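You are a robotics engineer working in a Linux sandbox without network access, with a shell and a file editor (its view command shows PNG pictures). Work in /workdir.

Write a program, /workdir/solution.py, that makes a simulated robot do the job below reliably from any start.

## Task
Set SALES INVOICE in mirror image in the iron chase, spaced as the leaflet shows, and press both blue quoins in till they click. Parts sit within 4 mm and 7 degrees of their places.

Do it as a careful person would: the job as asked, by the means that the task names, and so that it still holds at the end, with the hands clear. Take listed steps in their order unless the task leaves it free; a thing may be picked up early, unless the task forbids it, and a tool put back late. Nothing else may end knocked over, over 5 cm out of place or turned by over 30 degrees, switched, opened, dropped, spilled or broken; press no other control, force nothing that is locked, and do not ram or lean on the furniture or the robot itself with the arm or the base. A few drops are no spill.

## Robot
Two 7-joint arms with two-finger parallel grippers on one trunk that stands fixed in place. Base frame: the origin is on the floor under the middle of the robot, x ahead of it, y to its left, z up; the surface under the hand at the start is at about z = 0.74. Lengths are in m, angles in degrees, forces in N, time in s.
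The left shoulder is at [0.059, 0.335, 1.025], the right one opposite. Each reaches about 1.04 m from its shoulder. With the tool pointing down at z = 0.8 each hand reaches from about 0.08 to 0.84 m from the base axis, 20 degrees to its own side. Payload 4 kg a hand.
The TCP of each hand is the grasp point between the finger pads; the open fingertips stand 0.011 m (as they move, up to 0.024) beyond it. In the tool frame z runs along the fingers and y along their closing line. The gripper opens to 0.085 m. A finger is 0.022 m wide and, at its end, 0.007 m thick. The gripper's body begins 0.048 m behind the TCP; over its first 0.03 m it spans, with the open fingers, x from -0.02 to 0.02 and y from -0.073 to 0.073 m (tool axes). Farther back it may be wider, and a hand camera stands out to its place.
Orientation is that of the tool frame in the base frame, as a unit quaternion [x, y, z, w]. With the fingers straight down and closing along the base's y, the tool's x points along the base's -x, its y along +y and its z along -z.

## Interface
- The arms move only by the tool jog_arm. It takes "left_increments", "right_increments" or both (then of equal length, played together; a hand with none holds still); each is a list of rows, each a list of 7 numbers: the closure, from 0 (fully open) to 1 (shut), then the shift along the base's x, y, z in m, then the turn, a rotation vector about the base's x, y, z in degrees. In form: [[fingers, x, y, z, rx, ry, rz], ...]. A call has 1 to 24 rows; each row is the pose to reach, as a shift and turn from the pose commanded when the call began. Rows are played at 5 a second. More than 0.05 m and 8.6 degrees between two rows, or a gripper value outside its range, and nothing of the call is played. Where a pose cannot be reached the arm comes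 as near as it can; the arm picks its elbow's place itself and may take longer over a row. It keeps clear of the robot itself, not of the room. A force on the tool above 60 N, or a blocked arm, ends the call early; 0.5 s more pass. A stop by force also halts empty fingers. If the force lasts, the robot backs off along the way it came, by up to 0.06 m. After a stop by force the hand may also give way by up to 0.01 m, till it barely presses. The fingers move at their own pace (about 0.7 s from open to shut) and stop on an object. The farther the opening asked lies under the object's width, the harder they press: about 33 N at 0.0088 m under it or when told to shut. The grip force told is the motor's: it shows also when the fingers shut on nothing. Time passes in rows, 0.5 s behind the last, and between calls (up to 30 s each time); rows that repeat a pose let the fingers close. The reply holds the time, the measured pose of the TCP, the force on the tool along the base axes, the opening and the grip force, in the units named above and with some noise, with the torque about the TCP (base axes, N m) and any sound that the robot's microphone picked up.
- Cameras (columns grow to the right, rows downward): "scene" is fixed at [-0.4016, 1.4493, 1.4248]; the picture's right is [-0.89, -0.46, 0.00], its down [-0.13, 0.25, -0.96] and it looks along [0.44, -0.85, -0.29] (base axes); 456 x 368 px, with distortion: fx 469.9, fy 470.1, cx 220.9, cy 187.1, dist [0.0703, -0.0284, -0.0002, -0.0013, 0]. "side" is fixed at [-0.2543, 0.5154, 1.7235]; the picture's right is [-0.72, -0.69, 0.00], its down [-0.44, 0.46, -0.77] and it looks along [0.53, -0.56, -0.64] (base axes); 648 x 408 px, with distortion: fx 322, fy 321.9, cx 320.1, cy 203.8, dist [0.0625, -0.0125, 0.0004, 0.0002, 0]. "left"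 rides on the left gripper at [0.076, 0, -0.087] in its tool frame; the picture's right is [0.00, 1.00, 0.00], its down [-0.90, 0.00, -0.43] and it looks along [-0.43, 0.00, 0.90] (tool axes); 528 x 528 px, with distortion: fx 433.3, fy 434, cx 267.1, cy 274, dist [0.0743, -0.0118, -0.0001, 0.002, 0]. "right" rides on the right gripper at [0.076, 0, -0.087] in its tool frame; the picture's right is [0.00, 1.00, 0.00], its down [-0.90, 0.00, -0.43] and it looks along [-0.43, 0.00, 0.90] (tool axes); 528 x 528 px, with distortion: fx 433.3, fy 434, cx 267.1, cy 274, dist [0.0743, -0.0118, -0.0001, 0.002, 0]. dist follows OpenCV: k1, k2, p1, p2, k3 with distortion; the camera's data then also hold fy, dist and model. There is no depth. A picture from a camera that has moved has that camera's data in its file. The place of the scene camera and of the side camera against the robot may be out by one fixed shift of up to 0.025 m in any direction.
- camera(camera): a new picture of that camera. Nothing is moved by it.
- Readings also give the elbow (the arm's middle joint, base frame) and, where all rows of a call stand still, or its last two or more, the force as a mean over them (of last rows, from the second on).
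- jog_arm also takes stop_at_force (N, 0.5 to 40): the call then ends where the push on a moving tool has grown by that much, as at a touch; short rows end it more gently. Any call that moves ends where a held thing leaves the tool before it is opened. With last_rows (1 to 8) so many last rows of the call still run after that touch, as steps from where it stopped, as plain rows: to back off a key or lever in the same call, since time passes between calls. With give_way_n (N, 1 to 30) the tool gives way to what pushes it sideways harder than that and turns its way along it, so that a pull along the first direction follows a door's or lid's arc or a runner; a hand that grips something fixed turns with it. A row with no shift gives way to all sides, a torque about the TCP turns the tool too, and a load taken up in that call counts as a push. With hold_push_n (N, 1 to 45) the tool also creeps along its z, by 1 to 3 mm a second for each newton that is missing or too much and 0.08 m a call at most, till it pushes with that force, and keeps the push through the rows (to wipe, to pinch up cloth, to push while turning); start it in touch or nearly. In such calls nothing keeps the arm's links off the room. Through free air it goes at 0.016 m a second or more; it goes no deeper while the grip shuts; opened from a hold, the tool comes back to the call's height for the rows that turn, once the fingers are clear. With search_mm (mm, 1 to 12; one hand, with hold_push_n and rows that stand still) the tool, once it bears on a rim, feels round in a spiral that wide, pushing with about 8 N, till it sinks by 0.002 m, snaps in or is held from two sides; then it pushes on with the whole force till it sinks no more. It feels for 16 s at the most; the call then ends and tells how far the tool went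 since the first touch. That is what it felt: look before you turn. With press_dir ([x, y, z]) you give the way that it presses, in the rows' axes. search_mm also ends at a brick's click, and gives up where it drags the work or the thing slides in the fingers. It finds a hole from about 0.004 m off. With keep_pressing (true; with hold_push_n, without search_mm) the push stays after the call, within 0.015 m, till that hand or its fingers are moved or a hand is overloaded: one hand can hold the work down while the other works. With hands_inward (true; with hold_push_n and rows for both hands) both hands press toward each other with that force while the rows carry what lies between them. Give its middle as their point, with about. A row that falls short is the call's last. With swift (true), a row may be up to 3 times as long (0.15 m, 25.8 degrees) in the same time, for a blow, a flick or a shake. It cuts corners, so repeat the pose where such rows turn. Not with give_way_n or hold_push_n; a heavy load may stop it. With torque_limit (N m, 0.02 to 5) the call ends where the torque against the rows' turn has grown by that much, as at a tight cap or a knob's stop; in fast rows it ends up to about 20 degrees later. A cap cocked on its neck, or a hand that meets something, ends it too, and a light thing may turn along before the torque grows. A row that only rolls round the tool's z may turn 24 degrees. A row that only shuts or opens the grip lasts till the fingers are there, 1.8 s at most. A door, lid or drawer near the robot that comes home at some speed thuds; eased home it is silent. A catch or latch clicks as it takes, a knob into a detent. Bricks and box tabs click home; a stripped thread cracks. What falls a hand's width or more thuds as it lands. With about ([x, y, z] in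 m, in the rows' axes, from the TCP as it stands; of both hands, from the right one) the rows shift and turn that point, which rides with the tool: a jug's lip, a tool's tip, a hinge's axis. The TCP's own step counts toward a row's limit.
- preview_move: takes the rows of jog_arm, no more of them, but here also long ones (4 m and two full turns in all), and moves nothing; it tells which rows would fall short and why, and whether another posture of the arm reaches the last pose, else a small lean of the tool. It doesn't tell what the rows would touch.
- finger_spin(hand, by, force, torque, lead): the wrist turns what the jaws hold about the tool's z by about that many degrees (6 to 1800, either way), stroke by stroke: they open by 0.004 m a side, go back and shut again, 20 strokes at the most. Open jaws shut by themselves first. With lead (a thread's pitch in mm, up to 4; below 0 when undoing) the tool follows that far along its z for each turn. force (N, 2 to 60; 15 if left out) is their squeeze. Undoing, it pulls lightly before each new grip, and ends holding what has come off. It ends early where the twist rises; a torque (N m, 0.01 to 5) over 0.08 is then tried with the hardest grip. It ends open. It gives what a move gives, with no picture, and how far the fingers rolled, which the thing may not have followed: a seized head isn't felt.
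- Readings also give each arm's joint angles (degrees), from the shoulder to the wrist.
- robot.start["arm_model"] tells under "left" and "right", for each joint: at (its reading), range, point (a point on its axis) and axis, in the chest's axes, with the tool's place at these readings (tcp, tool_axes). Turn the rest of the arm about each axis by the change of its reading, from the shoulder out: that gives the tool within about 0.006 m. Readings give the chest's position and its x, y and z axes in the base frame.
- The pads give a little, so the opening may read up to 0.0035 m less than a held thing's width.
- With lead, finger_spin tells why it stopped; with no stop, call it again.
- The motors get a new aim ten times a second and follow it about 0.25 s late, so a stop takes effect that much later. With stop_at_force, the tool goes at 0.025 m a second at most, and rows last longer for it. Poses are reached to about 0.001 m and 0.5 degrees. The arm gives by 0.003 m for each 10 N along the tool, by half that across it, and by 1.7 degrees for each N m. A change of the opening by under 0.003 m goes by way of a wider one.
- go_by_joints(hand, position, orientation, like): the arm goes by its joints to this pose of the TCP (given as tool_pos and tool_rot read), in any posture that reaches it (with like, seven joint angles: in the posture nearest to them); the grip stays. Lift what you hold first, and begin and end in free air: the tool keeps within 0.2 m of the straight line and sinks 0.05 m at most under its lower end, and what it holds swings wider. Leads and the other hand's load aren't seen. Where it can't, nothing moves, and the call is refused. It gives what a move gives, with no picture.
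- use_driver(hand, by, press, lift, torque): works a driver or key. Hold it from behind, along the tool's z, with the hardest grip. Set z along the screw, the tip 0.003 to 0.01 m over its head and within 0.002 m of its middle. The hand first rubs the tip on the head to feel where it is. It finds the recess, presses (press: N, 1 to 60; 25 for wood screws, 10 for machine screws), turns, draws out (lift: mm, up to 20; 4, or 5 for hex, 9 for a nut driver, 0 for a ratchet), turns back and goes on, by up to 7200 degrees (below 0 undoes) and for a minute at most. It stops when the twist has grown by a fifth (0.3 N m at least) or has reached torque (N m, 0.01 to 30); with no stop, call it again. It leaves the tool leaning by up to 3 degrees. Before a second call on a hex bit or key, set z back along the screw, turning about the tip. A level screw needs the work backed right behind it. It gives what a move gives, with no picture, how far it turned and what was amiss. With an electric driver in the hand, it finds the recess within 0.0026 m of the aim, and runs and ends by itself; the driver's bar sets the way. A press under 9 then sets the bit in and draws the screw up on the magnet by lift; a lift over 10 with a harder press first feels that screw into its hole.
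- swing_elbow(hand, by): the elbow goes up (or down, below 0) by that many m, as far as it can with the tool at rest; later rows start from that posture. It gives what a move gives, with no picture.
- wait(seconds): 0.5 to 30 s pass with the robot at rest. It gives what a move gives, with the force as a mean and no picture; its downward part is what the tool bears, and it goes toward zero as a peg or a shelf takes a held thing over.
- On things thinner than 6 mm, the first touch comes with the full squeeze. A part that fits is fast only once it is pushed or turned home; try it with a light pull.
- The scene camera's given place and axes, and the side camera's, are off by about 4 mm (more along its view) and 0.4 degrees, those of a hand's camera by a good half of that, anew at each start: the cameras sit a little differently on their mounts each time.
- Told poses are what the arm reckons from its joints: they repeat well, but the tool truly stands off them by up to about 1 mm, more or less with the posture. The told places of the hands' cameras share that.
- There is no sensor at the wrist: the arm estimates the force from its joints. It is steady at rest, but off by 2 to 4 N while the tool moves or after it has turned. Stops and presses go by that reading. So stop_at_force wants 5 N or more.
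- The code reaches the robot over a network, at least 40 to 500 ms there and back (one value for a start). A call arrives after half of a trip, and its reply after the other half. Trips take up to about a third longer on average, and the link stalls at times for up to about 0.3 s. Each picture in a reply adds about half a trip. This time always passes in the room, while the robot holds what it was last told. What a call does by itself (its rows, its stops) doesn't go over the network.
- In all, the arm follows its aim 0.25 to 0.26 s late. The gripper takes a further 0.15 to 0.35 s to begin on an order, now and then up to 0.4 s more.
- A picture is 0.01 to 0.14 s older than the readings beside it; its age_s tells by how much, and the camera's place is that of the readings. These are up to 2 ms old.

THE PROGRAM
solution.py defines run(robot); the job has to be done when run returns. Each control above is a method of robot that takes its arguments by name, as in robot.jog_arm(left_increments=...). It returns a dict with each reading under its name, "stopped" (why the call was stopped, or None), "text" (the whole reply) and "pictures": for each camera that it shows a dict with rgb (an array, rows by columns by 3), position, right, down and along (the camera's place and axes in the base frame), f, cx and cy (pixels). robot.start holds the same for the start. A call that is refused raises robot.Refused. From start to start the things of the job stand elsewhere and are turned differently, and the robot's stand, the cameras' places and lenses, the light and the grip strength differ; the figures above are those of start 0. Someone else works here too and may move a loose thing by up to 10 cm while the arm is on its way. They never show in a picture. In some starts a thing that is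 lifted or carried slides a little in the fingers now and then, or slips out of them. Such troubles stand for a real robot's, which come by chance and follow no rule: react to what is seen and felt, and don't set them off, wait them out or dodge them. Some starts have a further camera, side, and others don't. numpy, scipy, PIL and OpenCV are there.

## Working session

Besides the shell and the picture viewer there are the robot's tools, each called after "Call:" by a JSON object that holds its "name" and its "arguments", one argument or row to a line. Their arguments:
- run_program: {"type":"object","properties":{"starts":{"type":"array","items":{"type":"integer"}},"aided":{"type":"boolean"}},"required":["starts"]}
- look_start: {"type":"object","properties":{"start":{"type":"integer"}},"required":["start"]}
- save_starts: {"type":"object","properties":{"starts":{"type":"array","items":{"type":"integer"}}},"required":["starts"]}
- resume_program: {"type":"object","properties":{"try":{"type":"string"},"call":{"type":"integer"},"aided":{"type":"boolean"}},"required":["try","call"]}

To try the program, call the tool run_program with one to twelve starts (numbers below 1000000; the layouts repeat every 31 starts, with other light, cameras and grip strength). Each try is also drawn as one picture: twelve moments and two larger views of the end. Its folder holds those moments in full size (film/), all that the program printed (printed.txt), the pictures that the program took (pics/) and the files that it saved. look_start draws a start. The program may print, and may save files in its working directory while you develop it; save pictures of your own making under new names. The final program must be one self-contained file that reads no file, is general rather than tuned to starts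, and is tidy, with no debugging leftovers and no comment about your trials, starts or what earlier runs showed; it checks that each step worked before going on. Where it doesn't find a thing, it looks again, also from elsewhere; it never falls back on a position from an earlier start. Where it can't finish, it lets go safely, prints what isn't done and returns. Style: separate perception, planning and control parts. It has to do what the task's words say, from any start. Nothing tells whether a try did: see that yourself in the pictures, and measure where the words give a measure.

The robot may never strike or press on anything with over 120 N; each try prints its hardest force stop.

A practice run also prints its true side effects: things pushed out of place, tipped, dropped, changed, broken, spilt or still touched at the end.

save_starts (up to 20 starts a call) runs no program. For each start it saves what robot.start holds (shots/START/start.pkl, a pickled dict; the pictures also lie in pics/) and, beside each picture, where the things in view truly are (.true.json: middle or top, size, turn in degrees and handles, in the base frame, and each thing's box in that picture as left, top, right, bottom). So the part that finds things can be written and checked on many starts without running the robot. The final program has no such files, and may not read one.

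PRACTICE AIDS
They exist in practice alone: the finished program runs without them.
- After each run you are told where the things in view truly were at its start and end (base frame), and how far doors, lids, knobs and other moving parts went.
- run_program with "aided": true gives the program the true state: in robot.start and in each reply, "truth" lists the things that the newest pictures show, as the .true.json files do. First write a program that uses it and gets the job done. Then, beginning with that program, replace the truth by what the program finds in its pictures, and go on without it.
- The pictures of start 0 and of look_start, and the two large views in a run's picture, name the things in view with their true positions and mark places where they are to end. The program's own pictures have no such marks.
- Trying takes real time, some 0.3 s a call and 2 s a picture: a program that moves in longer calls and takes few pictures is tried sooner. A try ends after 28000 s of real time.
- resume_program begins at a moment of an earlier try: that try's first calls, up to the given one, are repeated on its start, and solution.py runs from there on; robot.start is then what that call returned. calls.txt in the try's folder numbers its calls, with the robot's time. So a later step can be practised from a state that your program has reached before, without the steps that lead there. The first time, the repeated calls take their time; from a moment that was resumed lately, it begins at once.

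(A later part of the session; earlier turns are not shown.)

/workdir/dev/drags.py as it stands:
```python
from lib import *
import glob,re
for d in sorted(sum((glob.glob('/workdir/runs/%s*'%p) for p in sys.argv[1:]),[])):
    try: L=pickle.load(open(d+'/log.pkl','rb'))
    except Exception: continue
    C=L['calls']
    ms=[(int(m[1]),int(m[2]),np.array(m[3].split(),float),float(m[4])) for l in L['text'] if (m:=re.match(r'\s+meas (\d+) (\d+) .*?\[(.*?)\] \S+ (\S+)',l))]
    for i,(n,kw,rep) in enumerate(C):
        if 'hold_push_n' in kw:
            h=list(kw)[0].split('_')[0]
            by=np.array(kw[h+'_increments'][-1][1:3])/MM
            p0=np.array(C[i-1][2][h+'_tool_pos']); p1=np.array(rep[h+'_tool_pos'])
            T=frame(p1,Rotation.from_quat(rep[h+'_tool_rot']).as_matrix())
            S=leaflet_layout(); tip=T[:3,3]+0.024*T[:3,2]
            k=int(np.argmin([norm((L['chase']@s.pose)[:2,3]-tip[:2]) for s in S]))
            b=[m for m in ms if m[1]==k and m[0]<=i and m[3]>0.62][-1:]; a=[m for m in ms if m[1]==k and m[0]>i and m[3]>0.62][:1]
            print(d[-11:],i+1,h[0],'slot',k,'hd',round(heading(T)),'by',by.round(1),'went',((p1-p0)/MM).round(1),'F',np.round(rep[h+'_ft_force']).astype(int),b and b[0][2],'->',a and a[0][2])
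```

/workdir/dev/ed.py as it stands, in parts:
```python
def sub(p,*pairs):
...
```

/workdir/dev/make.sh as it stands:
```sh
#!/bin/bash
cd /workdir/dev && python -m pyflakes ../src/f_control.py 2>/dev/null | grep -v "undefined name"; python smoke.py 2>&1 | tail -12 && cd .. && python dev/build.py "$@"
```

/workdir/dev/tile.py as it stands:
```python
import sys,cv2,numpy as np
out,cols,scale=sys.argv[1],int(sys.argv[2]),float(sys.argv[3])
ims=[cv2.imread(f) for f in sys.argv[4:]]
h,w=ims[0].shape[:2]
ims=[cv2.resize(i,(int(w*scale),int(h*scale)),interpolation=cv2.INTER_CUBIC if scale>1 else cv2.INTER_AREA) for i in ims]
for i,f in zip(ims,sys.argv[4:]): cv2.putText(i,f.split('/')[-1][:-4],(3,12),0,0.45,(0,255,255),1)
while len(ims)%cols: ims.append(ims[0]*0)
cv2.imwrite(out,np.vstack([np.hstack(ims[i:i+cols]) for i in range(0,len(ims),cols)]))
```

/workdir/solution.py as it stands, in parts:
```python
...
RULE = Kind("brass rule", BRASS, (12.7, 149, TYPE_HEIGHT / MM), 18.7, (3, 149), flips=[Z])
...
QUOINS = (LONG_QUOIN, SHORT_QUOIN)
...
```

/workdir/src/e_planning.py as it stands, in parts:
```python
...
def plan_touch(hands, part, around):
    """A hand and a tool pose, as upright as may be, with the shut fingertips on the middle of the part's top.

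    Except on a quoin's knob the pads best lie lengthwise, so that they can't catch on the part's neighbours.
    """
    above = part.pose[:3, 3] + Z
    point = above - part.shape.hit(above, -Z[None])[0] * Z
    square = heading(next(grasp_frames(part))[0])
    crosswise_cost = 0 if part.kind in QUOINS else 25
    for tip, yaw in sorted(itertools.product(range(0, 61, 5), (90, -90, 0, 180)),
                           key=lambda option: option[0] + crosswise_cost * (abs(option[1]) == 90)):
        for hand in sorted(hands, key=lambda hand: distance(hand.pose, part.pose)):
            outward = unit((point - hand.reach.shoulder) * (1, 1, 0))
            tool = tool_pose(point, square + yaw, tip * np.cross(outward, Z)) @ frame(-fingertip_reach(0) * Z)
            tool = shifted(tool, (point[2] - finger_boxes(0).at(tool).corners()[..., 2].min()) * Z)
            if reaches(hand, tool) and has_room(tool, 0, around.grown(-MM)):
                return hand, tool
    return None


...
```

Call:
{"name": "run_program", "arguments": {
  "starts": [52,53,54,55,51,44,72,66],
  "aided": true
}}

```text
start 52: the program ran to its end; ended at 722 s after 441 calls; force stops 0; side effects: none; picture: runs/020_start52/film.png
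truly, at the start (base frame, m): letter s block middle [0.474, 0.106, 0.752], turned -161.0 degrees; letter a block middle [0.666, 0.162, 0.752], turned 48.0 degrees; letter l block middle [0.481, 0.367, 0.752], turned -142.0 degrees; letter e block middle [0.667, 0.393, 0.752], turned 70.0 degrees; letter s block middle [0.568, 0.164, 0.752], turned 71.0 degrees; letter i block middle [0.657, 0.22, 0.752], turned -86.0 degrees; letter n block middle [0.462, 0.003, 0.752], turned -60.0 degrees; letter v block middle [0.815, 0.268, 0.752], turned 41.0 degrees; letter o block middle [0.826, 0.356, 0.752], turned 158.0 degrees; letter i block middle [0.761, 0.163, 0.752], turned -137.0 degrees; letter c block middle [0.763, 0.241, 0.752], turned 5.0 degrees; letter e block middle [0.511, -0.075, 0.752], turned 6.0 degrees; lead spacer middle [0.602, -0.199, 0.749], turned 72.0 degrees; lead spacer middle [0.53, -0.212, 0.749], turned -129.0 degrees; long spacing stick middle [0.58, -0.323, 0.749], turned -72.0 degrees; long spacing stick middle [0.694, -0.432, 0.749], turned 172.0 degrees
truly, at the end (base frame, m): letter s block middle [0.682, -0.054, 0.764], turned -90.0 degrees; letter a block middle [0.682, -0.03, 0.764], turned -90.0 degrees; letter l block middle [0.682, -0.007, 0.764], turned -90.0 degrees; letter e block middle [0.635, 0.053, 0.764], turned -90.0 degrees; letter s block middle [0.682, 0.033, 0.764], turned -90.0 degrees; letter i block middle [0.635, 0.014, 0.764], turned 90.0 degrees; letter n block middle [0.635, -0.057, 0.764], turned -90.0 degrees; letter v block middle [0.635, -0.03, 0.764], turned -90.0 degrees; letter o block middle [0.635, -0.005, 0.764], turned 90.0 degrees; letter i block middle [0.635, -0.078, 0.764], turned -90.0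 degrees; letter c block middle [0.635, 0.032, 0.764], turned -90.0 degrees; letter e block middle [0.682, 0.012, 0.764], turned -90.0 degrees; lead spacer middle [0.682, 0.054, 0.761], turned -90.0 degrees; lead spacer middle [0.682, -0.075, 0.761], turned 90.0 degrees; long spacing stick middle [0.707, -0.011, 0.761], turned 90.0 degrees; long spacing stick middle [0.609, -0.011, 0.761], turned 91.0 degrees
Setback: the letter L was not between the fingers 
cpu 69 set 20 locked 2

start 53: the program ran to its end; ended at 721 s after 439 calls; force stops 0; side effects: none; picture: runs/020_start53/film.png
truly, at the start (base frame, m): letter s block middle [0.493, 0.229, 0.752], turned -156.0 degrees; letter a block middle [0.542, 0.347, 0.752], turned -104.0 degrees; letter l block middle [0.571, 0.199, 0.752], turned -18.0 degrees; letter e block middle [0.64, 0.279, 0.752], turned 164.0 degrees; letter s block middle [0.426, 0.217, 0.752], turned -33.0 degrees; letter i block middle [0.726, 0.277, 0.752], turned 47.0 degrees; letter n block middle [0.783, 0.101, 0.752], turned 84.0 degrees; letter v block middle [0.631, 0.06, 0.752], turned -124.0 degrees; letter o block middle [0.536, 0.089, 0.752], turned 50.0 degrees; letter i block middle [0.645, 0.162, 0.752], turned 163.0 degrees; letter c block middle [0.849, 0.21, 0.752], turned 121.0 degrees; letter e block middle [0.716, 0.105, 0.752], turned -35.0 degrees; lead spacer middle [0.501, -0.118, 0.749], turned 18.0 degrees; lead spacer middle [0.652, -0.586, 0.749], turned 52.0 degrees; long spacing stick middle [0.588, -0.433, 0.749], turned -123.0 degrees; long spacing stick middle [0.721, -0.441, 0.749], turned -87.0 degrees
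truly, at the end (base frame, m): letter s block middle [0.732, -0.155, 0.764], turned -90.0 degrees; letter a block middle [0.732, -0.13, 0.764], turned -90.0 degrees; letter l block middle [0.732, -0.107, 0.764], turned -90.0 degrees; letter e block middle [0.685, -0.047, 0.764], turned -90.0 degrees; letter s block middle [0.732, -0.067, 0.764], turned -90.0 degrees; letter n block middle [0.685, -0.157, 0.764], turned -90.0 degrees; letter v block middle [0.685, -0.13, 0.764], turned -90.0 degrees; letter o block middle [0.685, -0.105, 0.764], turned -90.0 degrees; letter i block middle [0.685, -0.178, 0.764], turned 90.0 degrees; letter c block middle [0.685, -0.069, 0.764], turned -90.0 degrees; letter e block middle [0.732, -0.088, 0.764], turned -90.0 degrees; lead spacer middle [0.732, -0.047, 0.761], turned -90.0 degrees; long spacing stick middle [0.757, -0.112, 0.761], turned 90.0 degrees; long spacing stick middle [0.659, -0.112, 0.761], turned -90.0 degrees; brass rule middle [0.708, -0.112, 0.764], turned -90.0 degrees; red side stick middle [0.708, -0.195, 0.761], turned -90.0 degrees
 
cpu 52 set 20 locked 2

start 54: the program ran to its end; ended at 954 s after 478 calls; force stops 0; side effects: none; picture: runs/020_start54/film.png
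truly, at the start (base frame, m): letter s block middle [0.653, 0.004, 0.752], turned 60.0 degrees; letter a block middle [0.423, 0.13, 0.752], turned 163.0 degrees; letter l block middle [0.55, -0.122, 0.752], turned 72.0 degrees; letter e block middle [0.514, 0.285, 0.752], turned 133.0 degrees; letter s block middle [0.57, -0.023, 0.752], turned 106.0 degrees; letter i block middle [0.757, 0.09, 0.752], turned -47.0 degrees; letter n block middle [0.433, -0.086, 0.752], turned 83.0 degrees; letter v block middle [0.516, -0.178, 0.752], turned -100.0 degrees; letter o block middle [0.748, 0.164, 0.752], turned -37.0 degrees; letter i block middle [0.789, 0.267, 0.752], turned 95.0 degrees; letter c block middle [0.571, 0.108, 0.752], turned 175.0 degrees; letter e block middle [0.811, 0.033, 0.752], turned -41.0 degrees; lead spacer middle [0.544, -0.242, 0.749], turned 61.0 degrees; lead spacer middle [0.793, -0.458, 0.749], turned 67.0 degrees; long spacing stick middle [0.577, -0.45, 0.749], turned -61.0 degrees; long spacing stick middle [0.786, -0.654, 0.749], turned 69.0 degrees
truly, at the end (base frame, m): letter s block middle [0.732, -0.117, 0.764], turned -90.0 degrees; letter a block middle [0.732, -0.18, 0.764], turned -90.0 degrees; letter l block middle [0.732, -0.157, 0.764], turned -90.0 degrees; letter e block middle [0.685, -0.097, 0.764], turned -90.0 degrees; letter s block middle [0.732, -0.204, 0.764], turned -90.0 degrees; letter i block middle [0.685, -0.229, 0.764], turned -90.0 degrees; letter n block middle [0.685, -0.208, 0.764], turned -90.0 degrees; letter v block middle [0.685, -0.18, 0.764], turned -90.0 degrees; letter o block middle [0.685, -0.155, 0.764], turned -90.0 degrees; letter i block middle [0.685, -0.137, 0.764], turned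 90.0 degrees; letter c block middle [0.685, -0.119, 0.764], turned -90.0 degrees; letter e block middle [0.732, -0.138, 0.764], turned -90.0 degrees; lead spacer middle [0.732, -0.097, 0.761], turned -90.0 degrees; lead spacer middle [0.732, -0.225, 0.761], turned 90.0 degrees; long spacing stick middle [0.757, -0.162, 0.761], turned 90.0 degrees; long spacing stick middle [0.659, -0.162, 0.761], turned 90.0 degrees
Setback: the letter A slipped out of the fingers
Setback: the long spacing stick lay on another side than it seemed
Setback: the long spacing stick slipped out of the fingers
Setback: the long spacing stick touched down early 
cpu 139 set 20 locked 2

start 55: the program ran to its end; ended at 894 s after 474 calls; force stops 0; side effects: none; picture: runs/020_start55/film.png
truly, at the start (base frame, m): letter s block middle [0.526, 0.115, 0.752], turned -35.0 degrees; letter a block middle [0.756, 0.202, 0.752], turned -145.0 degrees; letter l block middle [0.844, 0.229, 0.752], turned 94.0 degrees; letter e block middle [0.452, 0.145, 0.752], turned -153.0 degrees; letter s block middle [0.594, 0.144, 0.752], turned -76.0 degrees; letter i block middle [0.427, 0.213, 0.752], turned 157.0 degrees; letter n block middle [0.39, 0.323, 0.752], turned -55.0 degrees; letter v block middle [0.45, -0.005, 0.752], turned -93.0 degrees; letter o block middle [0.591, 0.298, 0.752], turned -28.0 degrees; letter i block middle [0.373, 0.038, 0.752], turned -132.0 degrees; letter c block middle [0.387, 0.394, 0.752], turned 49.0 degrees; letter e block middle [0.368, 0.185, 0.752], turned -156.0 degrees; lead spacer middle [0.746, -0.295, 0.749], turned 162.0 degrees; lead spacer middle [0.765, -0.354, 0.749], turned -159.0 degrees; long spacing stick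 middle [0.73, -0.462, 0.749], turned -54.0 degrees; long spacing stick middle [0.462, -0.131, 0.749], turned 47.0 degrees
truly, at the end (base frame, m): letter s block middle [0.682, -0.017, 0.764], turned -90.0 degrees; letter a block middle [0.682, -0.08, 0.764], turned -90.0 degrees; letter l block middle [0.682, -0.057, 0.764], turned -90.0 degrees; letter e block middle [0.682, -0.038, 0.764], turned -90.0 degrees; letter s block middle [0.682, -0.104, 0.764], turned -90.0 degrees; letter i block middle [0.635, -0.128, 0.764], turned -90.0 degrees; letter n block middle [0.635, -0.107, 0.764], turned -90.0 degrees; letter v block middle [0.635, -0.08, 0.764], turned -90.0 degrees; letter o block middle [0.635, -0.055, 0.764], turned 90.0 degrees; letter i block middle [0.635, -0.036, 0.764], turned -90.0 degrees; letter c block middle [0.635, -0.018, 0.764], turned -90.0 degrees; letter e block middle [0.635, 0.003, 0.764], turned -90.0 degrees; lead spacer middle [0.682, -0.125, 0.761], turned -90.0 degrees; lead spacer middle [0.682, 0.004, 0.761], turned 90.0 degrees; long spacing stick middle [0.707, -0.062, 0.761], turned -90.0 degrees; long spacing stick middle [0.609, -0.061, 0.761], turned -90.0 degrees
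Setback: the long spacing stick slipped out of the fingers
Setback: the long spacing stick lay on another side than it seemed
Setback: the long spacing stick slipped out of the fingers 
cpu 86 set 20 locked 2

start 51: the program ran to its end; ended at 739 s after 434 calls; force stops 0; side effects: none; picture: runs/020_start51/film.png
truly, at the start (base frame, m): letter s block middle [0.575, 0.073, 0.752], turned 164.0 degrees; letter a block middle [0.633, 0.077, 0.752], turned -11.0 degrees; letter l block middle [0.812, 0.35, 0.752], turned -61.0 degrees; letter e block middle [0.539, 0.218, 0.752], turned 165.0 degrees; letter s block middle [0.535, 0.327, 0.752], turned -12.0 degrees; letter i block middle [0.728, 0.136, 0.752], turned -127.0 degrees; letter n block middle [0.378, 0.049, 0.752], turned 127.0 degrees; letter v block middle [0.58, 0.136, 0.752], turned -119.0 degrees; letter o block middle [0.825, 0.201, 0.752], turned 120.0 degrees; letter i block middle [0.721, 0.331, 0.752], turned -78.0 degrees; letter c block middle [0.452, -0.04, 0.752], turned 60.0 degrees; letter e block middle [0.313, 0.118, 0.752], turned -108.0 degrees; lead spacer middle [0.467, -0.403, 0.749], turned -170.0 degrees; lead spacer middle [0.849, -0.409, 0.749], turned -129.0 degrees; long spacing stick middle [0.696, -0.417, 0.749], turned -27.0 degrees; long spacing stick middle [0.722, -0.53, 0.749], turned -1.0 degrees
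truly, at the end (base frame, m): letter s block middle [0.682, -0.067, 0.764], turned -90.0 degrees; letter a block middle [0.682, -0.13, 0.764], turned -90.0 degrees; letter l block middle [0.682, -0.107, 0.764], turned -90.0 degrees; letter e block middle [0.682, -0.088, 0.764], turned -90.0 degrees; letter s block middle [0.682, -0.154, 0.764], turned -90.0 degrees; letter i block middle [0.635, -0.086, 0.764], turned 90.0 degrees; letter n block middle [0.635, -0.157, 0.764], turned -90.0 degrees; letter v block middle [0.635, -0.13, 0.764], turned -90.0 degrees; letter o block middle [0.635, -0.105, 0.764], turned 90.0 degrees; letter i block middle [0.635, -0.178, 0.764], turned -90.0 degrees; letter c block middle [0.635, -0.068, 0.764], turned -90.0 degrees; letter e block middle [0.635, -0.047, 0.764], turned -90.0 degrees; lead spacer middle [0.682, -0.046, 0.761], turned 90.0 degrees; lead spacer middle [0.682, -0.176, 0.761], turned 90.0 degrees; long spacing stick middle [0.609, -0.111, 0.761], turned -90.0 degrees; long spacing stick middle [0.707, -0.111, 0.761], turned -90.0 degrees
 
cpu 57 set 20 locked 2

start 44: the program ran to its end; ended at 762 s after 449 calls; force stops 0; side effects: none; picture: runs/020_start44/film.png
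truly, at the start (base frame, m): letter s block middle [0.532, 0.091, 0.752], turned -125.0 degrees; letter a block middle [0.565, 0.34, 0.752], turned 48.0 degrees; letter l block middle [0.72, 0.508, 0.752], turned 158.0 degrees; letter e block middle [0.655, 0.522, 0.752], turned 4.0 degrees; letter s block middle [0.788, 0.3, 0.752], turned 158.0 degrees; letter i block middle [0.664, 0.419, 0.752], turned 12.0 degrees; letter n block middle [0.599, 0.398, 0.752], turned 86.0 degrees; letter v block middle [0.829, 0.152, 0.752], turned -35.0 degrees; letter o block middle [0.669, 0.28, 0.752], turned -75.0 degrees; letter i block middle [0.726, 0.296, 0.752], turned -104.0 degrees; letter c block middle [0.762, 0.378, 0.752], turned -68.0 degrees; letter e block middle [0.555, 0.213, 0.752], turned 132.0 degrees; lead spacer middle [0.728, -0.266, 0.749], turned -57.0 degrees; lead spacer middle [0.836, -0.34, 0.749], turned -9.0 degrees; long spacing stick middle [0.613, -0.187, 0.749], turned -55.0 degrees; long spacing stick middle [0.488, 0.031, 0.749], turned 177.0 degrees
truly, at the end (base frame, m): letter s block middle [0.732, 0.083, 0.764], turned -90.0 degrees; letter a block middle [0.732, 0.02, 0.764], turned -90.0 degrees; letter l block middle [0.732, 0.043, 0.764], turned -90.0 degrees; letter e block middle [0.732, 0.062, 0.764], turned -90.0 degrees; letter s block middle [0.732, -0.005, 0.764], turned -90.0 degrees; letter i block middle [0.685, 0.063, 0.764], turned 90.0 degrees; letter n block middle [0.685, -0.007, 0.764], turned -90.0 degrees; letter v block middle [0.685, 0.02, 0.764], turned -90.0 degrees; letter o block middle [0.685, 0.045, 0.764], turned 90.0 degrees; letter i block middle [0.685, -0.029, 0.764], turned 90.0 degrees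; letter c block middle [0.685, 0.081, 0.764], turned -90.0 degrees; letter e block middle [0.685, 0.103, 0.764], turned -90.0 degrees; lead spacer middle [0.732, 0.103, 0.761], turned -90.0 degrees; lead spacer middle [0.732, -0.026, 0.761], turned 90.0 degrees; long spacing stick middle [0.659, 0.038, 0.761], turned -90.0 degrees; long spacing stick middle [0.757, 0.038, 0.761], turned 90.0 degrees
Setback: the letter E slipped out of the fingers 
cpu 71 set 20 locked 2

start 72: the program ran to its end; ended at 738 s after 455 calls; force stops 0; side effects: none; picture: runs/020_start72/film.png
truly, at the start (base frame, m): letter s block middle [0.776, 0.082, 0.752], turned -3.0 degrees; letter a block middle [0.4, 0.058, 0.752], turned 170.0 degrees; letter l block middle [0.503, 0.014, 0.752], turned 158.0 degrees; letter e block middle [0.669, 0.111, 0.752], turned 29.0 degrees; letter s block middle [0.446, 0.118, 0.752], turned -157.0 degrees; letter i block middle [0.672, 0.344, 0.752], turned 158.0 degrees; letter n block middle [0.395, -0.024, 0.752], turned 71.0 degrees; letter v block middle [0.614, 0.134, 0.752], turned 124.0 degrees; letter o block middle [0.599, 0.266, 0.752], turned 22.0 degrees; letter i block middle [0.67, 0.191, 0.752], turned -120.0 degrees; letter c block middle [0.535, 0.275, 0.752], turned -148.0 degrees; letter e block middle [0.735, 0.385, 0.752], turned -146.0 degrees; lead spacer middle [0.396, -0.313, 0.749], turned 135.0 degrees; lead spacer middle [0.689, -0.267, 0.749], turned 104.0 degrees; long spacing stick middle [0.61, -0.467, 0.749], turned 172.0 degrees; long spacing stick middle [0.377, -0.158, 0.749], turned -81.0 degrees
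truly, at the end (base frame, m): letter s block middle [0.682, -0.104, 0.764], turned -90.0 degrees; letter a block middle [0.682, -0.08, 0.764], turned -90.0 degrees; letter l block middle [0.682, -0.057, 0.764], turned -90.0 degrees; letter e block middle [0.682, -0.038, 0.764], turned -90.0 degrees; letter s block middle [0.682, -0.017, 0.764], turned -90.0 degrees; letter i block middle [0.635, -0.128, 0.764], turned -90.0 degrees; letter n block middle [0.635, -0.107, 0.764], turned -90.0 degrees; letter v block middle [0.635, -0.08, 0.764], turned -90.0 degrees; letter o block middle [0.635, -0.055, 0.764], turned -90.0 degrees; letter i block middle [0.635, -0.036, 0.764], turned 90.0 degrees; letter c block middle [0.635, -0.018, 0.764], turned -90.0 degrees; letter e block middle [0.635, 0.003, 0.764], turned -90.0 degrees; lead spacer middle [0.682, 0.004, 0.761], turned -90.0 degrees; lead spacer middle [0.682, -0.125, 0.761], turned -90.0 degrees; long spacing stick middle [0.609, -0.061, 0.761], turned 90.0 degrees; long spacing stick middle [0.707, -0.062, 0.761], turned -90.0 degrees
Setback: the long spacing stick was not between the fingers 
cpu 60 set 20 locked 2

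start 66: the program ran to its end; ended at 698 s after 422 calls; force stops 0; side effects: none; picture: runs/020_start66/film.png
truly, at the start (base frame, m): letter s block middle [0.694, 0.211, 0.752], turned 166.0 degrees; letter a block middle [0.494, 0.271, 0.752], turned -77.0 degrees; letter l block middle [0.763, 0.086, 0.752], turned -47.0 degrees; letter e block middle [0.466, -0.039, 0.752], turned -150.0 degrees; letter s block middle [0.685, 0.377, 0.752], turned 138.0 degrees; letter i block middle [0.622, 0.355, 0.752], turned 159.0 degrees; letter n block middle [0.441, 0.148, 0.752], turned -108.0 degrees; letter v block middle [0.758, 0.239, 0.752], turned -128.0 degrees; letter o block middle [0.697, 0.286, 0.752], turned 97.0 degrees; letter i block middle [0.555, 0.317, 0.752], turned -156.0 degrees; letter c block middle [0.578, 0.227, 0.752], turned 26.0 degrees; letter e block middle [0.459, 0.095, 0.752], turned 77.0 degrees; lead spacer middle [0.422, 0.024, 0.749], turned 150.0 degrees; lead spacer middle [0.853, -0.245, 0.749], turned 135.0 degrees; long spacing stick middle [0.35, -0.195, 0.749], turned -45.0 degrees; long spacing stick middle [0.634, -0.25, 0.749], turned -87.0 degrees
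truly, at the end (base frame, m): letter s block middle [0.682, 0.083, 0.764], turned -90.0 degrees; letter a block middle [0.682, 0.02, 0.764], turned -90.0 degrees; letter l block middle [0.682, 0.043, 0.764], turned -90.0 degrees; letter e block middle [0.682, 0.062, 0.764], turned -90.0 degrees; letter s block middle [0.682, -0.004, 0.764], turned -90.0 degrees; letter i block middle [0.635, -0.028, 0.764], turned -90.0 degrees; letter n block middle [0.635, -0.007, 0.764], turned -90.0 degrees; letter v block middle [0.635, 0.02, 0.764], turned -90.0 degrees; letter o block middle [0.635, 0.045, 0.764], turned 90.0 degrees; letter i block middle [0.635, 0.064, 0.764], turned 90.0 degrees; letter c block middle [0.635, 0.082, 0.764], turned -90.0 degrees; letter e block middle [0.635, 0.103, 0.764], turned -90.0 degrees; lead spacer middle [0.682, 0.104, 0.761], turned -90.0 degrees; lead spacer middle [0.682, -0.025, 0.761], turned 90.0 degrees; long spacing stick middle [0.707, 0.039, 0.761], turned -90.0 degrees; long spacing stick middle [0.609, 0.039, 0.761], turned -90.0 degrees
 
cpu 48 set 20 locked 2
```

```bash
cd /workdir/dev; cp -r ../src ../src_020; python drags.py 020; cd ..; python dev/tile.py view/a.png 4 0.85 $(for s in 52 53 54 55 51 44 72 66; do ls runs/020_start$s/pics/*.png | tail -1; done); grep -h -B4 -A1 "not between" runs/020_start{52,72}/log.txt runs/019_start22/log.txt| cut -c1-200; grep -h -A1 "press " runs/020_start*/log.txt | grep "press " | head -20; grep -h "click\|snap" runs/020_start52/log.txt | cut -c1-260
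```

```text
020_start44 98 l slot 3 hd -179 by [6.4 5.6] went [4.3 2.4 0. ] F [-3  1  7] [ 3.1 -3.9] -> [ 0.6 -0.6]
020_start44 123 l slot 4 hd 180 by [3.1 5.7] went [2.  2.1 0.2] F [-2 -3  7] [ 3.2 -0.6] -> [ 2.2 -0.6]
020_start44 148 l slot 5 hd -179 by [6.3 4.2] went [ 5.   1.1 -0.3] F [-5 -2  8] [ 1.7 -3.8] -> [ 1.2 -0.7]
020_start44 185 l slot 6 hd -177 by [5.5 4.8] went [ 3.5  1.6 -0.2] F [-4 -3  6] [ 2.3 -3. ] -> [ 1.1 -0.9]
020_start44 397 r slot 17 hd -179 by [5.  7.4] went [ 4.1  5.6 -0.3] F [-4 -2  7] [ 4.9 -2.5] -> [ 1.  -0.5]
020_start51 146 r slot 6 hd 179 by [6.2 3.5] went [6.1 2.5 0. ] F [-4 -2  7] [ 1.  -3.7] -> [ 1.1 -0.9]
020_start51 194 r slot 8 hd -89 by [6.6 3.4] went [ 6.8  2.3 -0.3] F [-2 -2  6] [ 0.9 -4.1] -> [ 0.7 -2.8]
020_start51 334 r slot 16 hd -90 by [2.6 7. ] went [2.5 4.4 0.4] F [-3 -5  7] [ 4.5 -0.1] -> [ 3.7 -2.1]
020_start51 353 r slot 16 hd -91 by [4.6 6.1] went [4.3 3.8 0.2] F [-4 -3  7] [ 3.7 -2.1] -> [ 2.4 -0.2]
020_start51 382 r slot 17 hd -179 by [5.6 6.3] went [6.3 4.6 0.2] F [-3 -1  6] [ 3.9 -3. ] -> [ 1.6 -1.3]
020_start52 98 l slot 3 hd -177 by [5.7 4.7] went [4.1 2.5 0. ] F [-2 -4  6] [ 2.2 -3.3] -> [ 0.2 -0.7]
020_start52 183 r slot 7 hd -179 by [5.6 5.3] went [ 5.9  4.2 -0.2] F [-6 -4  7] [ 2.8 -3.1] -> [ 1.4 -0.9]
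020_start52 212 r slot 8 hd -88 by [7.7 3.5] went [8.2 2.7 0.1] F [-3 -3  7] [ 1.  -5.2] -> [ 0.4 -5. ]
020_start52 226 r slot 8 hd -88 by [7.5 3. ] went [ 8.1  1.9 -0.3] F [-4 -4  8] [ 0.4 -5. ] -> [ 0.2 -4.7]
020_start52 240 r slot 8 hd -88 by [7.2 2.8] went [7.6 2.3 0.1] F [-2 -2  5] [ 0.2 -4.7] -> [-0.1 -4.3]
020_start52 327 l slot 13 hd 180 by [3.6 9.1] went [3.2 5.1 0.2] F [-1 -3  7] [ 6.6 -1.2] -> [ 1.9 -0.9]
020_start53 147 r slot 6 hd -178 by [4.9 5.3] went [5.3 3.8 0.1] F [-3 -1  6] [ 2.8 -2.4] -> [ 0.6 -0.8]
020_start53 172 r slot 7 hd 179 by [4.4 5.3] went [ 4.9  3.8 -0.1] F [-1 -3  6] [ 2.8 -2. ] -> [ 1.6 -1.3]
020_start53 257 r slot 11 hd 176 by [4.8 5.5] went [4.5 4.3 0. ] F [-4 -3  5] [ 3.  -2.3] -> [ 0.3 -0.9]
020_start53 389 r slot 17 hd -179 by [4.7 6.3] went [4.7 4.8 0.1] F [ 1 -2  4] [ 3.7 -2.3] -> [ 0.6 -0.3]
020_start54 162 r slot 6 hd -179 by [3.1 6.2] went [3.8 3.6 0. ] F [-3 -2  6] [ 3.7 -0.6] -> [ 1.8 -3. ]
020_start54 171 r slot 6 hd 180 by [5.5 4.3] went [5.5 2.6 0. ] F [-4 -2  7] [ 1.8 -3. ] -> [ 0.2 -2. ]
020_start54 195 r slot 7 hd -179 by [4.5 5.9] went [ 4.2  3.8 -0.1] F [-2 -2  5] [ 3.4 -2. ] -> [ 1.  -1.6]
020_start54 242 r slot 8 hd -90 by [4.5 5.2] went [ 4.5  2.7 -0.3] F [-5 -4  8] [ 2.7 -2. ] -> [ 2.2 -0.3]
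020_start55 244 r slot 11 hd -179 by [6.2 2.6] went [ 6.   1.9 -0.1] F [-5 -2  7] [ 0.2 -3.7] -> [ 0.5 -3. ]
020_start55 319 r slot 15 hd 180 by [3.8 5.6] went [3.8 3.6 0. ] F [-3 -3  8] [ 3.1 -1.3] -> [1.2 0.4]
020_start55 419 r slot 17 hd 179 by [5.1 4.6] went [ 4.3  2.4 -0.3] F [-5 -3  8] [ 2.1 -2.6] -> [ 1.9 -1.2]
020_start66 144 l slot 2 hd 180 by [5.8 2.3] went [ 4.8  0.2 -0.3] F [-5 -1  6] [-0.1 -3.3] -> [ 0.4 -0.4]
020_start66 170 r slot 7 hd -3 by [5.1 4.8] went [5.6 3.9 0. ] F [-4 -2  5] [ 2.3 -2.6] -> [ 0.5 -2.1]
020_start66 288 l slot 14 hd 179 by [5.9 4.7] went [ 4.6  1.3 -0.2] F [-6 -2  9] [ 2.2 -3.4] -> [0.8 0.4]
020_start66 334 r slot 16 hd -91 by [4.  5.7] went [5.1 5.  1.6] F [-4 -5 10] [ 3.2 -1.5] -> [ 2.3 -1.6]
020_start66 369 r slot 17 hd -180 by [6.1 3.8] went [5.7 2.1 0. ] F [-7 -3  8] [ 1.3 -3.5] -> [ 1.1 -0.7]
020_start72 93 r slot 2 hd 179 by [4.7 5. ] went [ 5.1  3.  -0.2] F [-2 -3  8] [ 2.5 -2.2] -> [ 0.2 -1.1]
020_start72 149 r slot 5 hd -180 by [5.8 4.3] went [ 5.7  3.3 -0.3] F [-4 -3  6] [ 1.8 -3.3] -> [ 0.6 -1.1]
020_start72 175 r slot 6 hd 178 by [3.3 5.7] went [ 3.7  3.6 -0.1] F [-1 -5  6] [ 3.2 -0.8] -> [ 2.4 -1.5]
020_start72 199 r slot 7 hd 179 by [6.7 3.8] went [6.2 2.4 0. ] F [-4 -2  6] [ 1.3 -4.3] -> [ 1.2 -1. ]
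020_start72 285 l slot 11 hd 179 by [6.  3.9] went [ 4.9  1.2 -0.1] F [-2 -2  6] [ 1.4 -3.6] -> [ 1.4 -0.8]
020_start72 294 l slot 12 hd -180 by [6.2 4. ] went [ 4.6  0.2 -0.2] F [-4 -1  7] [ 1.5 -3.7] -> [ 0.4 -0.9]
020_start72 352 r slot 15 hd 179 by [6.5 4. ] went [ 7.   3.5 -0.1] F [-1 -2  6] [ 1.5 -4. ] -> [ 0.6 -1.5]
020_start72 381 r slot 16 hd -90 by [5.1 4.7] went [4.1 2.7 0.3] F [-5 -3  7] [ 2.1 -2.6] -> [-0.  -0.8]
   meas 102 3 tter E [ 0.2 -0.7] 0.6 0.86 0.88
== 4 letter L left final=True at [479.8 367.5 751.6] yaw -141.6 head 128 lean [ 0. -0.  0.] w 18.4 cost 0.0 call 104 t 158.2
   down 105 True [-0.3 -0.4 -1.1] [-11  39  -8 110  10  31  47]
   grip d -11.7
PRINT Setback: the letter L was not between the fingers
   search 110 letter L 1 [459.  300.9 751.8] [0.0, -0.01, 1.0] 1.46
--
   chase 30 [ 0.   1.1  0.4 -0.4] 0.98 231.0
== 0 long spacing stick right final=True at [ 376.6 -157.5  749.3] yaw 9.0 head -81 lean [ 0. -0.  0.] w 16.7 cost 0.0 call 32 t 42.8
   ! 33 jog_arm stopped in row 9 (right hand): the force on the tool changed by as much as was asked; the commanded pose now lies on the row's line, as far along as the tool got
   down 33 False [-0.2  0.6  6.6] [ 10  36 -26 122  33  29  38]
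PRINT Setback: the long spacing stick was not between the fingers
   search 36 long spacing stick 1 [347.2 -88.  749.5] [-0.01, -0.0, 1.0] 1.34
--
   meas 45 0  stick [ 1.4 -0.7] 0.0 0.83 1.0
== 1 lead spacer right final=True at [ 501.8 -117.5  749.3] yaw 16.7 head 107 lean [ 5.  1. -0.] w 18.7 cost 0.4 call 47 t 77.1
   down 48 True [0.4 0.1 0.1] [ 25  44   4  98 -13  39 -85]
   grip d -10.9
PRINT Setback: the lead spacer was not between the fingers
   search 53 lead spacer 1 [521.4 -22.6 758.7] [0.14, 0.98, 0.15] 1.13
   press 429 [0.4 0.3 0.4] [-0.8, -1.3, 0.1] lean [-0.  0.  0.]
   press 442 [-0.3  0.2  1. ] [-1.8, 0.1, 1.7] lean [-0.  0.  0.]
   press 414 [-0.1 -0.5  0.9] [-1.0, 0.5, 1.8] lean [-0. -0.  0.]
   press 425 [-0.1  0.7  0.8] [-0.4, -0.4, -0.4] lean [-0.  0.  0.]
   press 422 [-0.  -0.1  0.5] [-0.9, -1.6, 0.4] lean [ 0. -0.  0.]
   press 434 [-0.1  0.5  0.7] [-0.1, -0.2, 0.1] lean [ 0.  0. -0.]
   press 421 [-0.6 -0.1  0.5] [-2.1, -0.8, -1.6] lean [ 0. -0.  0.]
   press 432 [0.5 0.7 0.5] [-2.9, 0.6, 11.3] lean [-0. -0.  0.]
   press 458 [-0.3  0.   0.6] [-0.3, -2.3, 0.0] lean [ 0. -0.  0.]
   press 469 [-0.1 -0.9  0.5] [-1.4, -1.4, 1.1] lean [-0. -0.  0.]
   press 452 [ 0.3 -0.1  0.9] [-1.0, -0.1, 1.5] lean [-0. -0.  0.]
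   press 463 [ 0.3 -0.7  1. ] [-2.7, -0.6, 1.3] lean [-0.  0.  0.]
   press 402 [-0.4  0.1  1.1] [0.7, 0.7, 0.4] lean [-0. -0.  0.]
   press 413 [ 0.4 -0.   0.8] [0.1, -0.9, 2.2] lean [-0. -0.  0.]
   press 433 [0.4 0.4 0.8] [-0.7, 1.0, 2.1] lean [-0. -0.  0.]
   press 444 [-0.1 -0.1  0.8] [0.7, -1.3, 1.1] lean [-0. -0.  0.]
   ! 422 jog_arm heard: snap | stopped in row 9 (right hand): the force on the tool changed by as much as was asked; the commanded pose now lies on the row's line, as far along as the tool got
   ! 434 jog_arm heard: snap | stopped in row 9 (right hand): the force on the tool changed by as much as was asked; the commanded pose now lies on the row's line, as far along as the tool got
```

View /workdir/view/a.png

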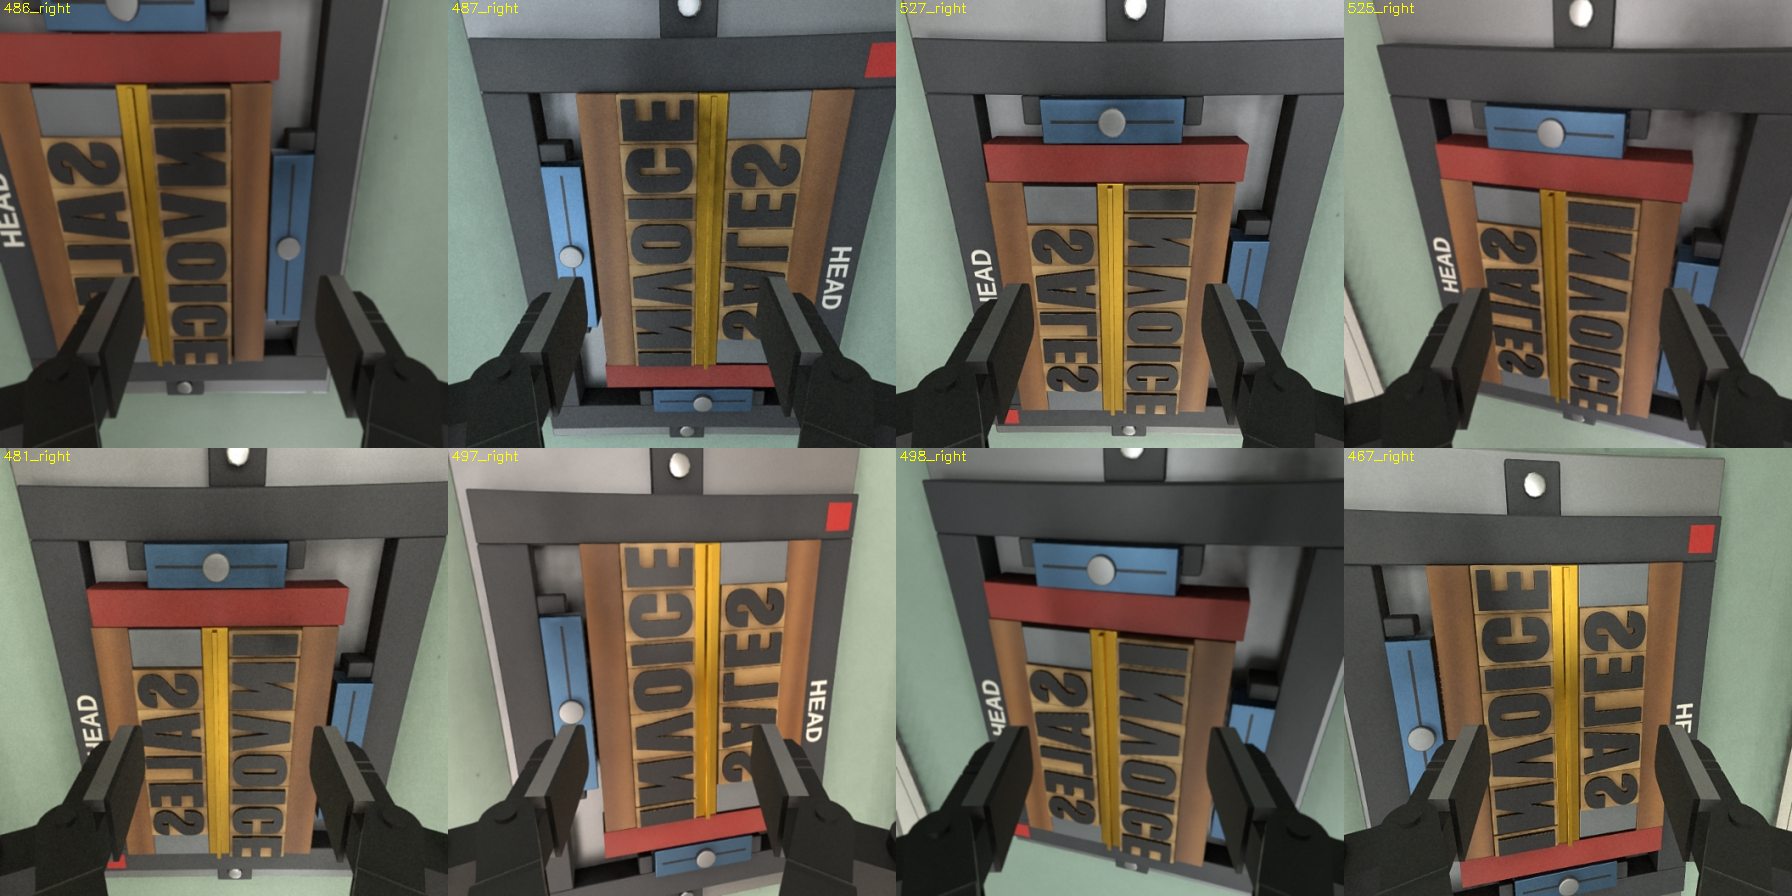

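```bash
cd /workdir/dev; python - <<'EOF'
from ed import sub
sub('/workdir/src/e_planning.py',
('''    Except on a quoin's knob the pads best lie lengthwise, so that they can't catch on the part's neighbours.
''','''    Except on a narrow crest or knob the pads best lie lengthwise, so that they can't catch on the part's neighbours.
'''),
('''0 if part.kind in QUOINS else 25''','''0 if part.kind in (RULE, *QUOINS) else 25'''))
EOF
cd ..; dev/make.sh final; awk 'length>120{print FILENAME":"FNR": "length}' solution.py; grep -n "dev(\|DEV\|debug\|open(\|pickle\|truth" solution.py; cp solution.py solution_021.py; cp -r src src_021
```

```text
smoke ok
1806 lines
```

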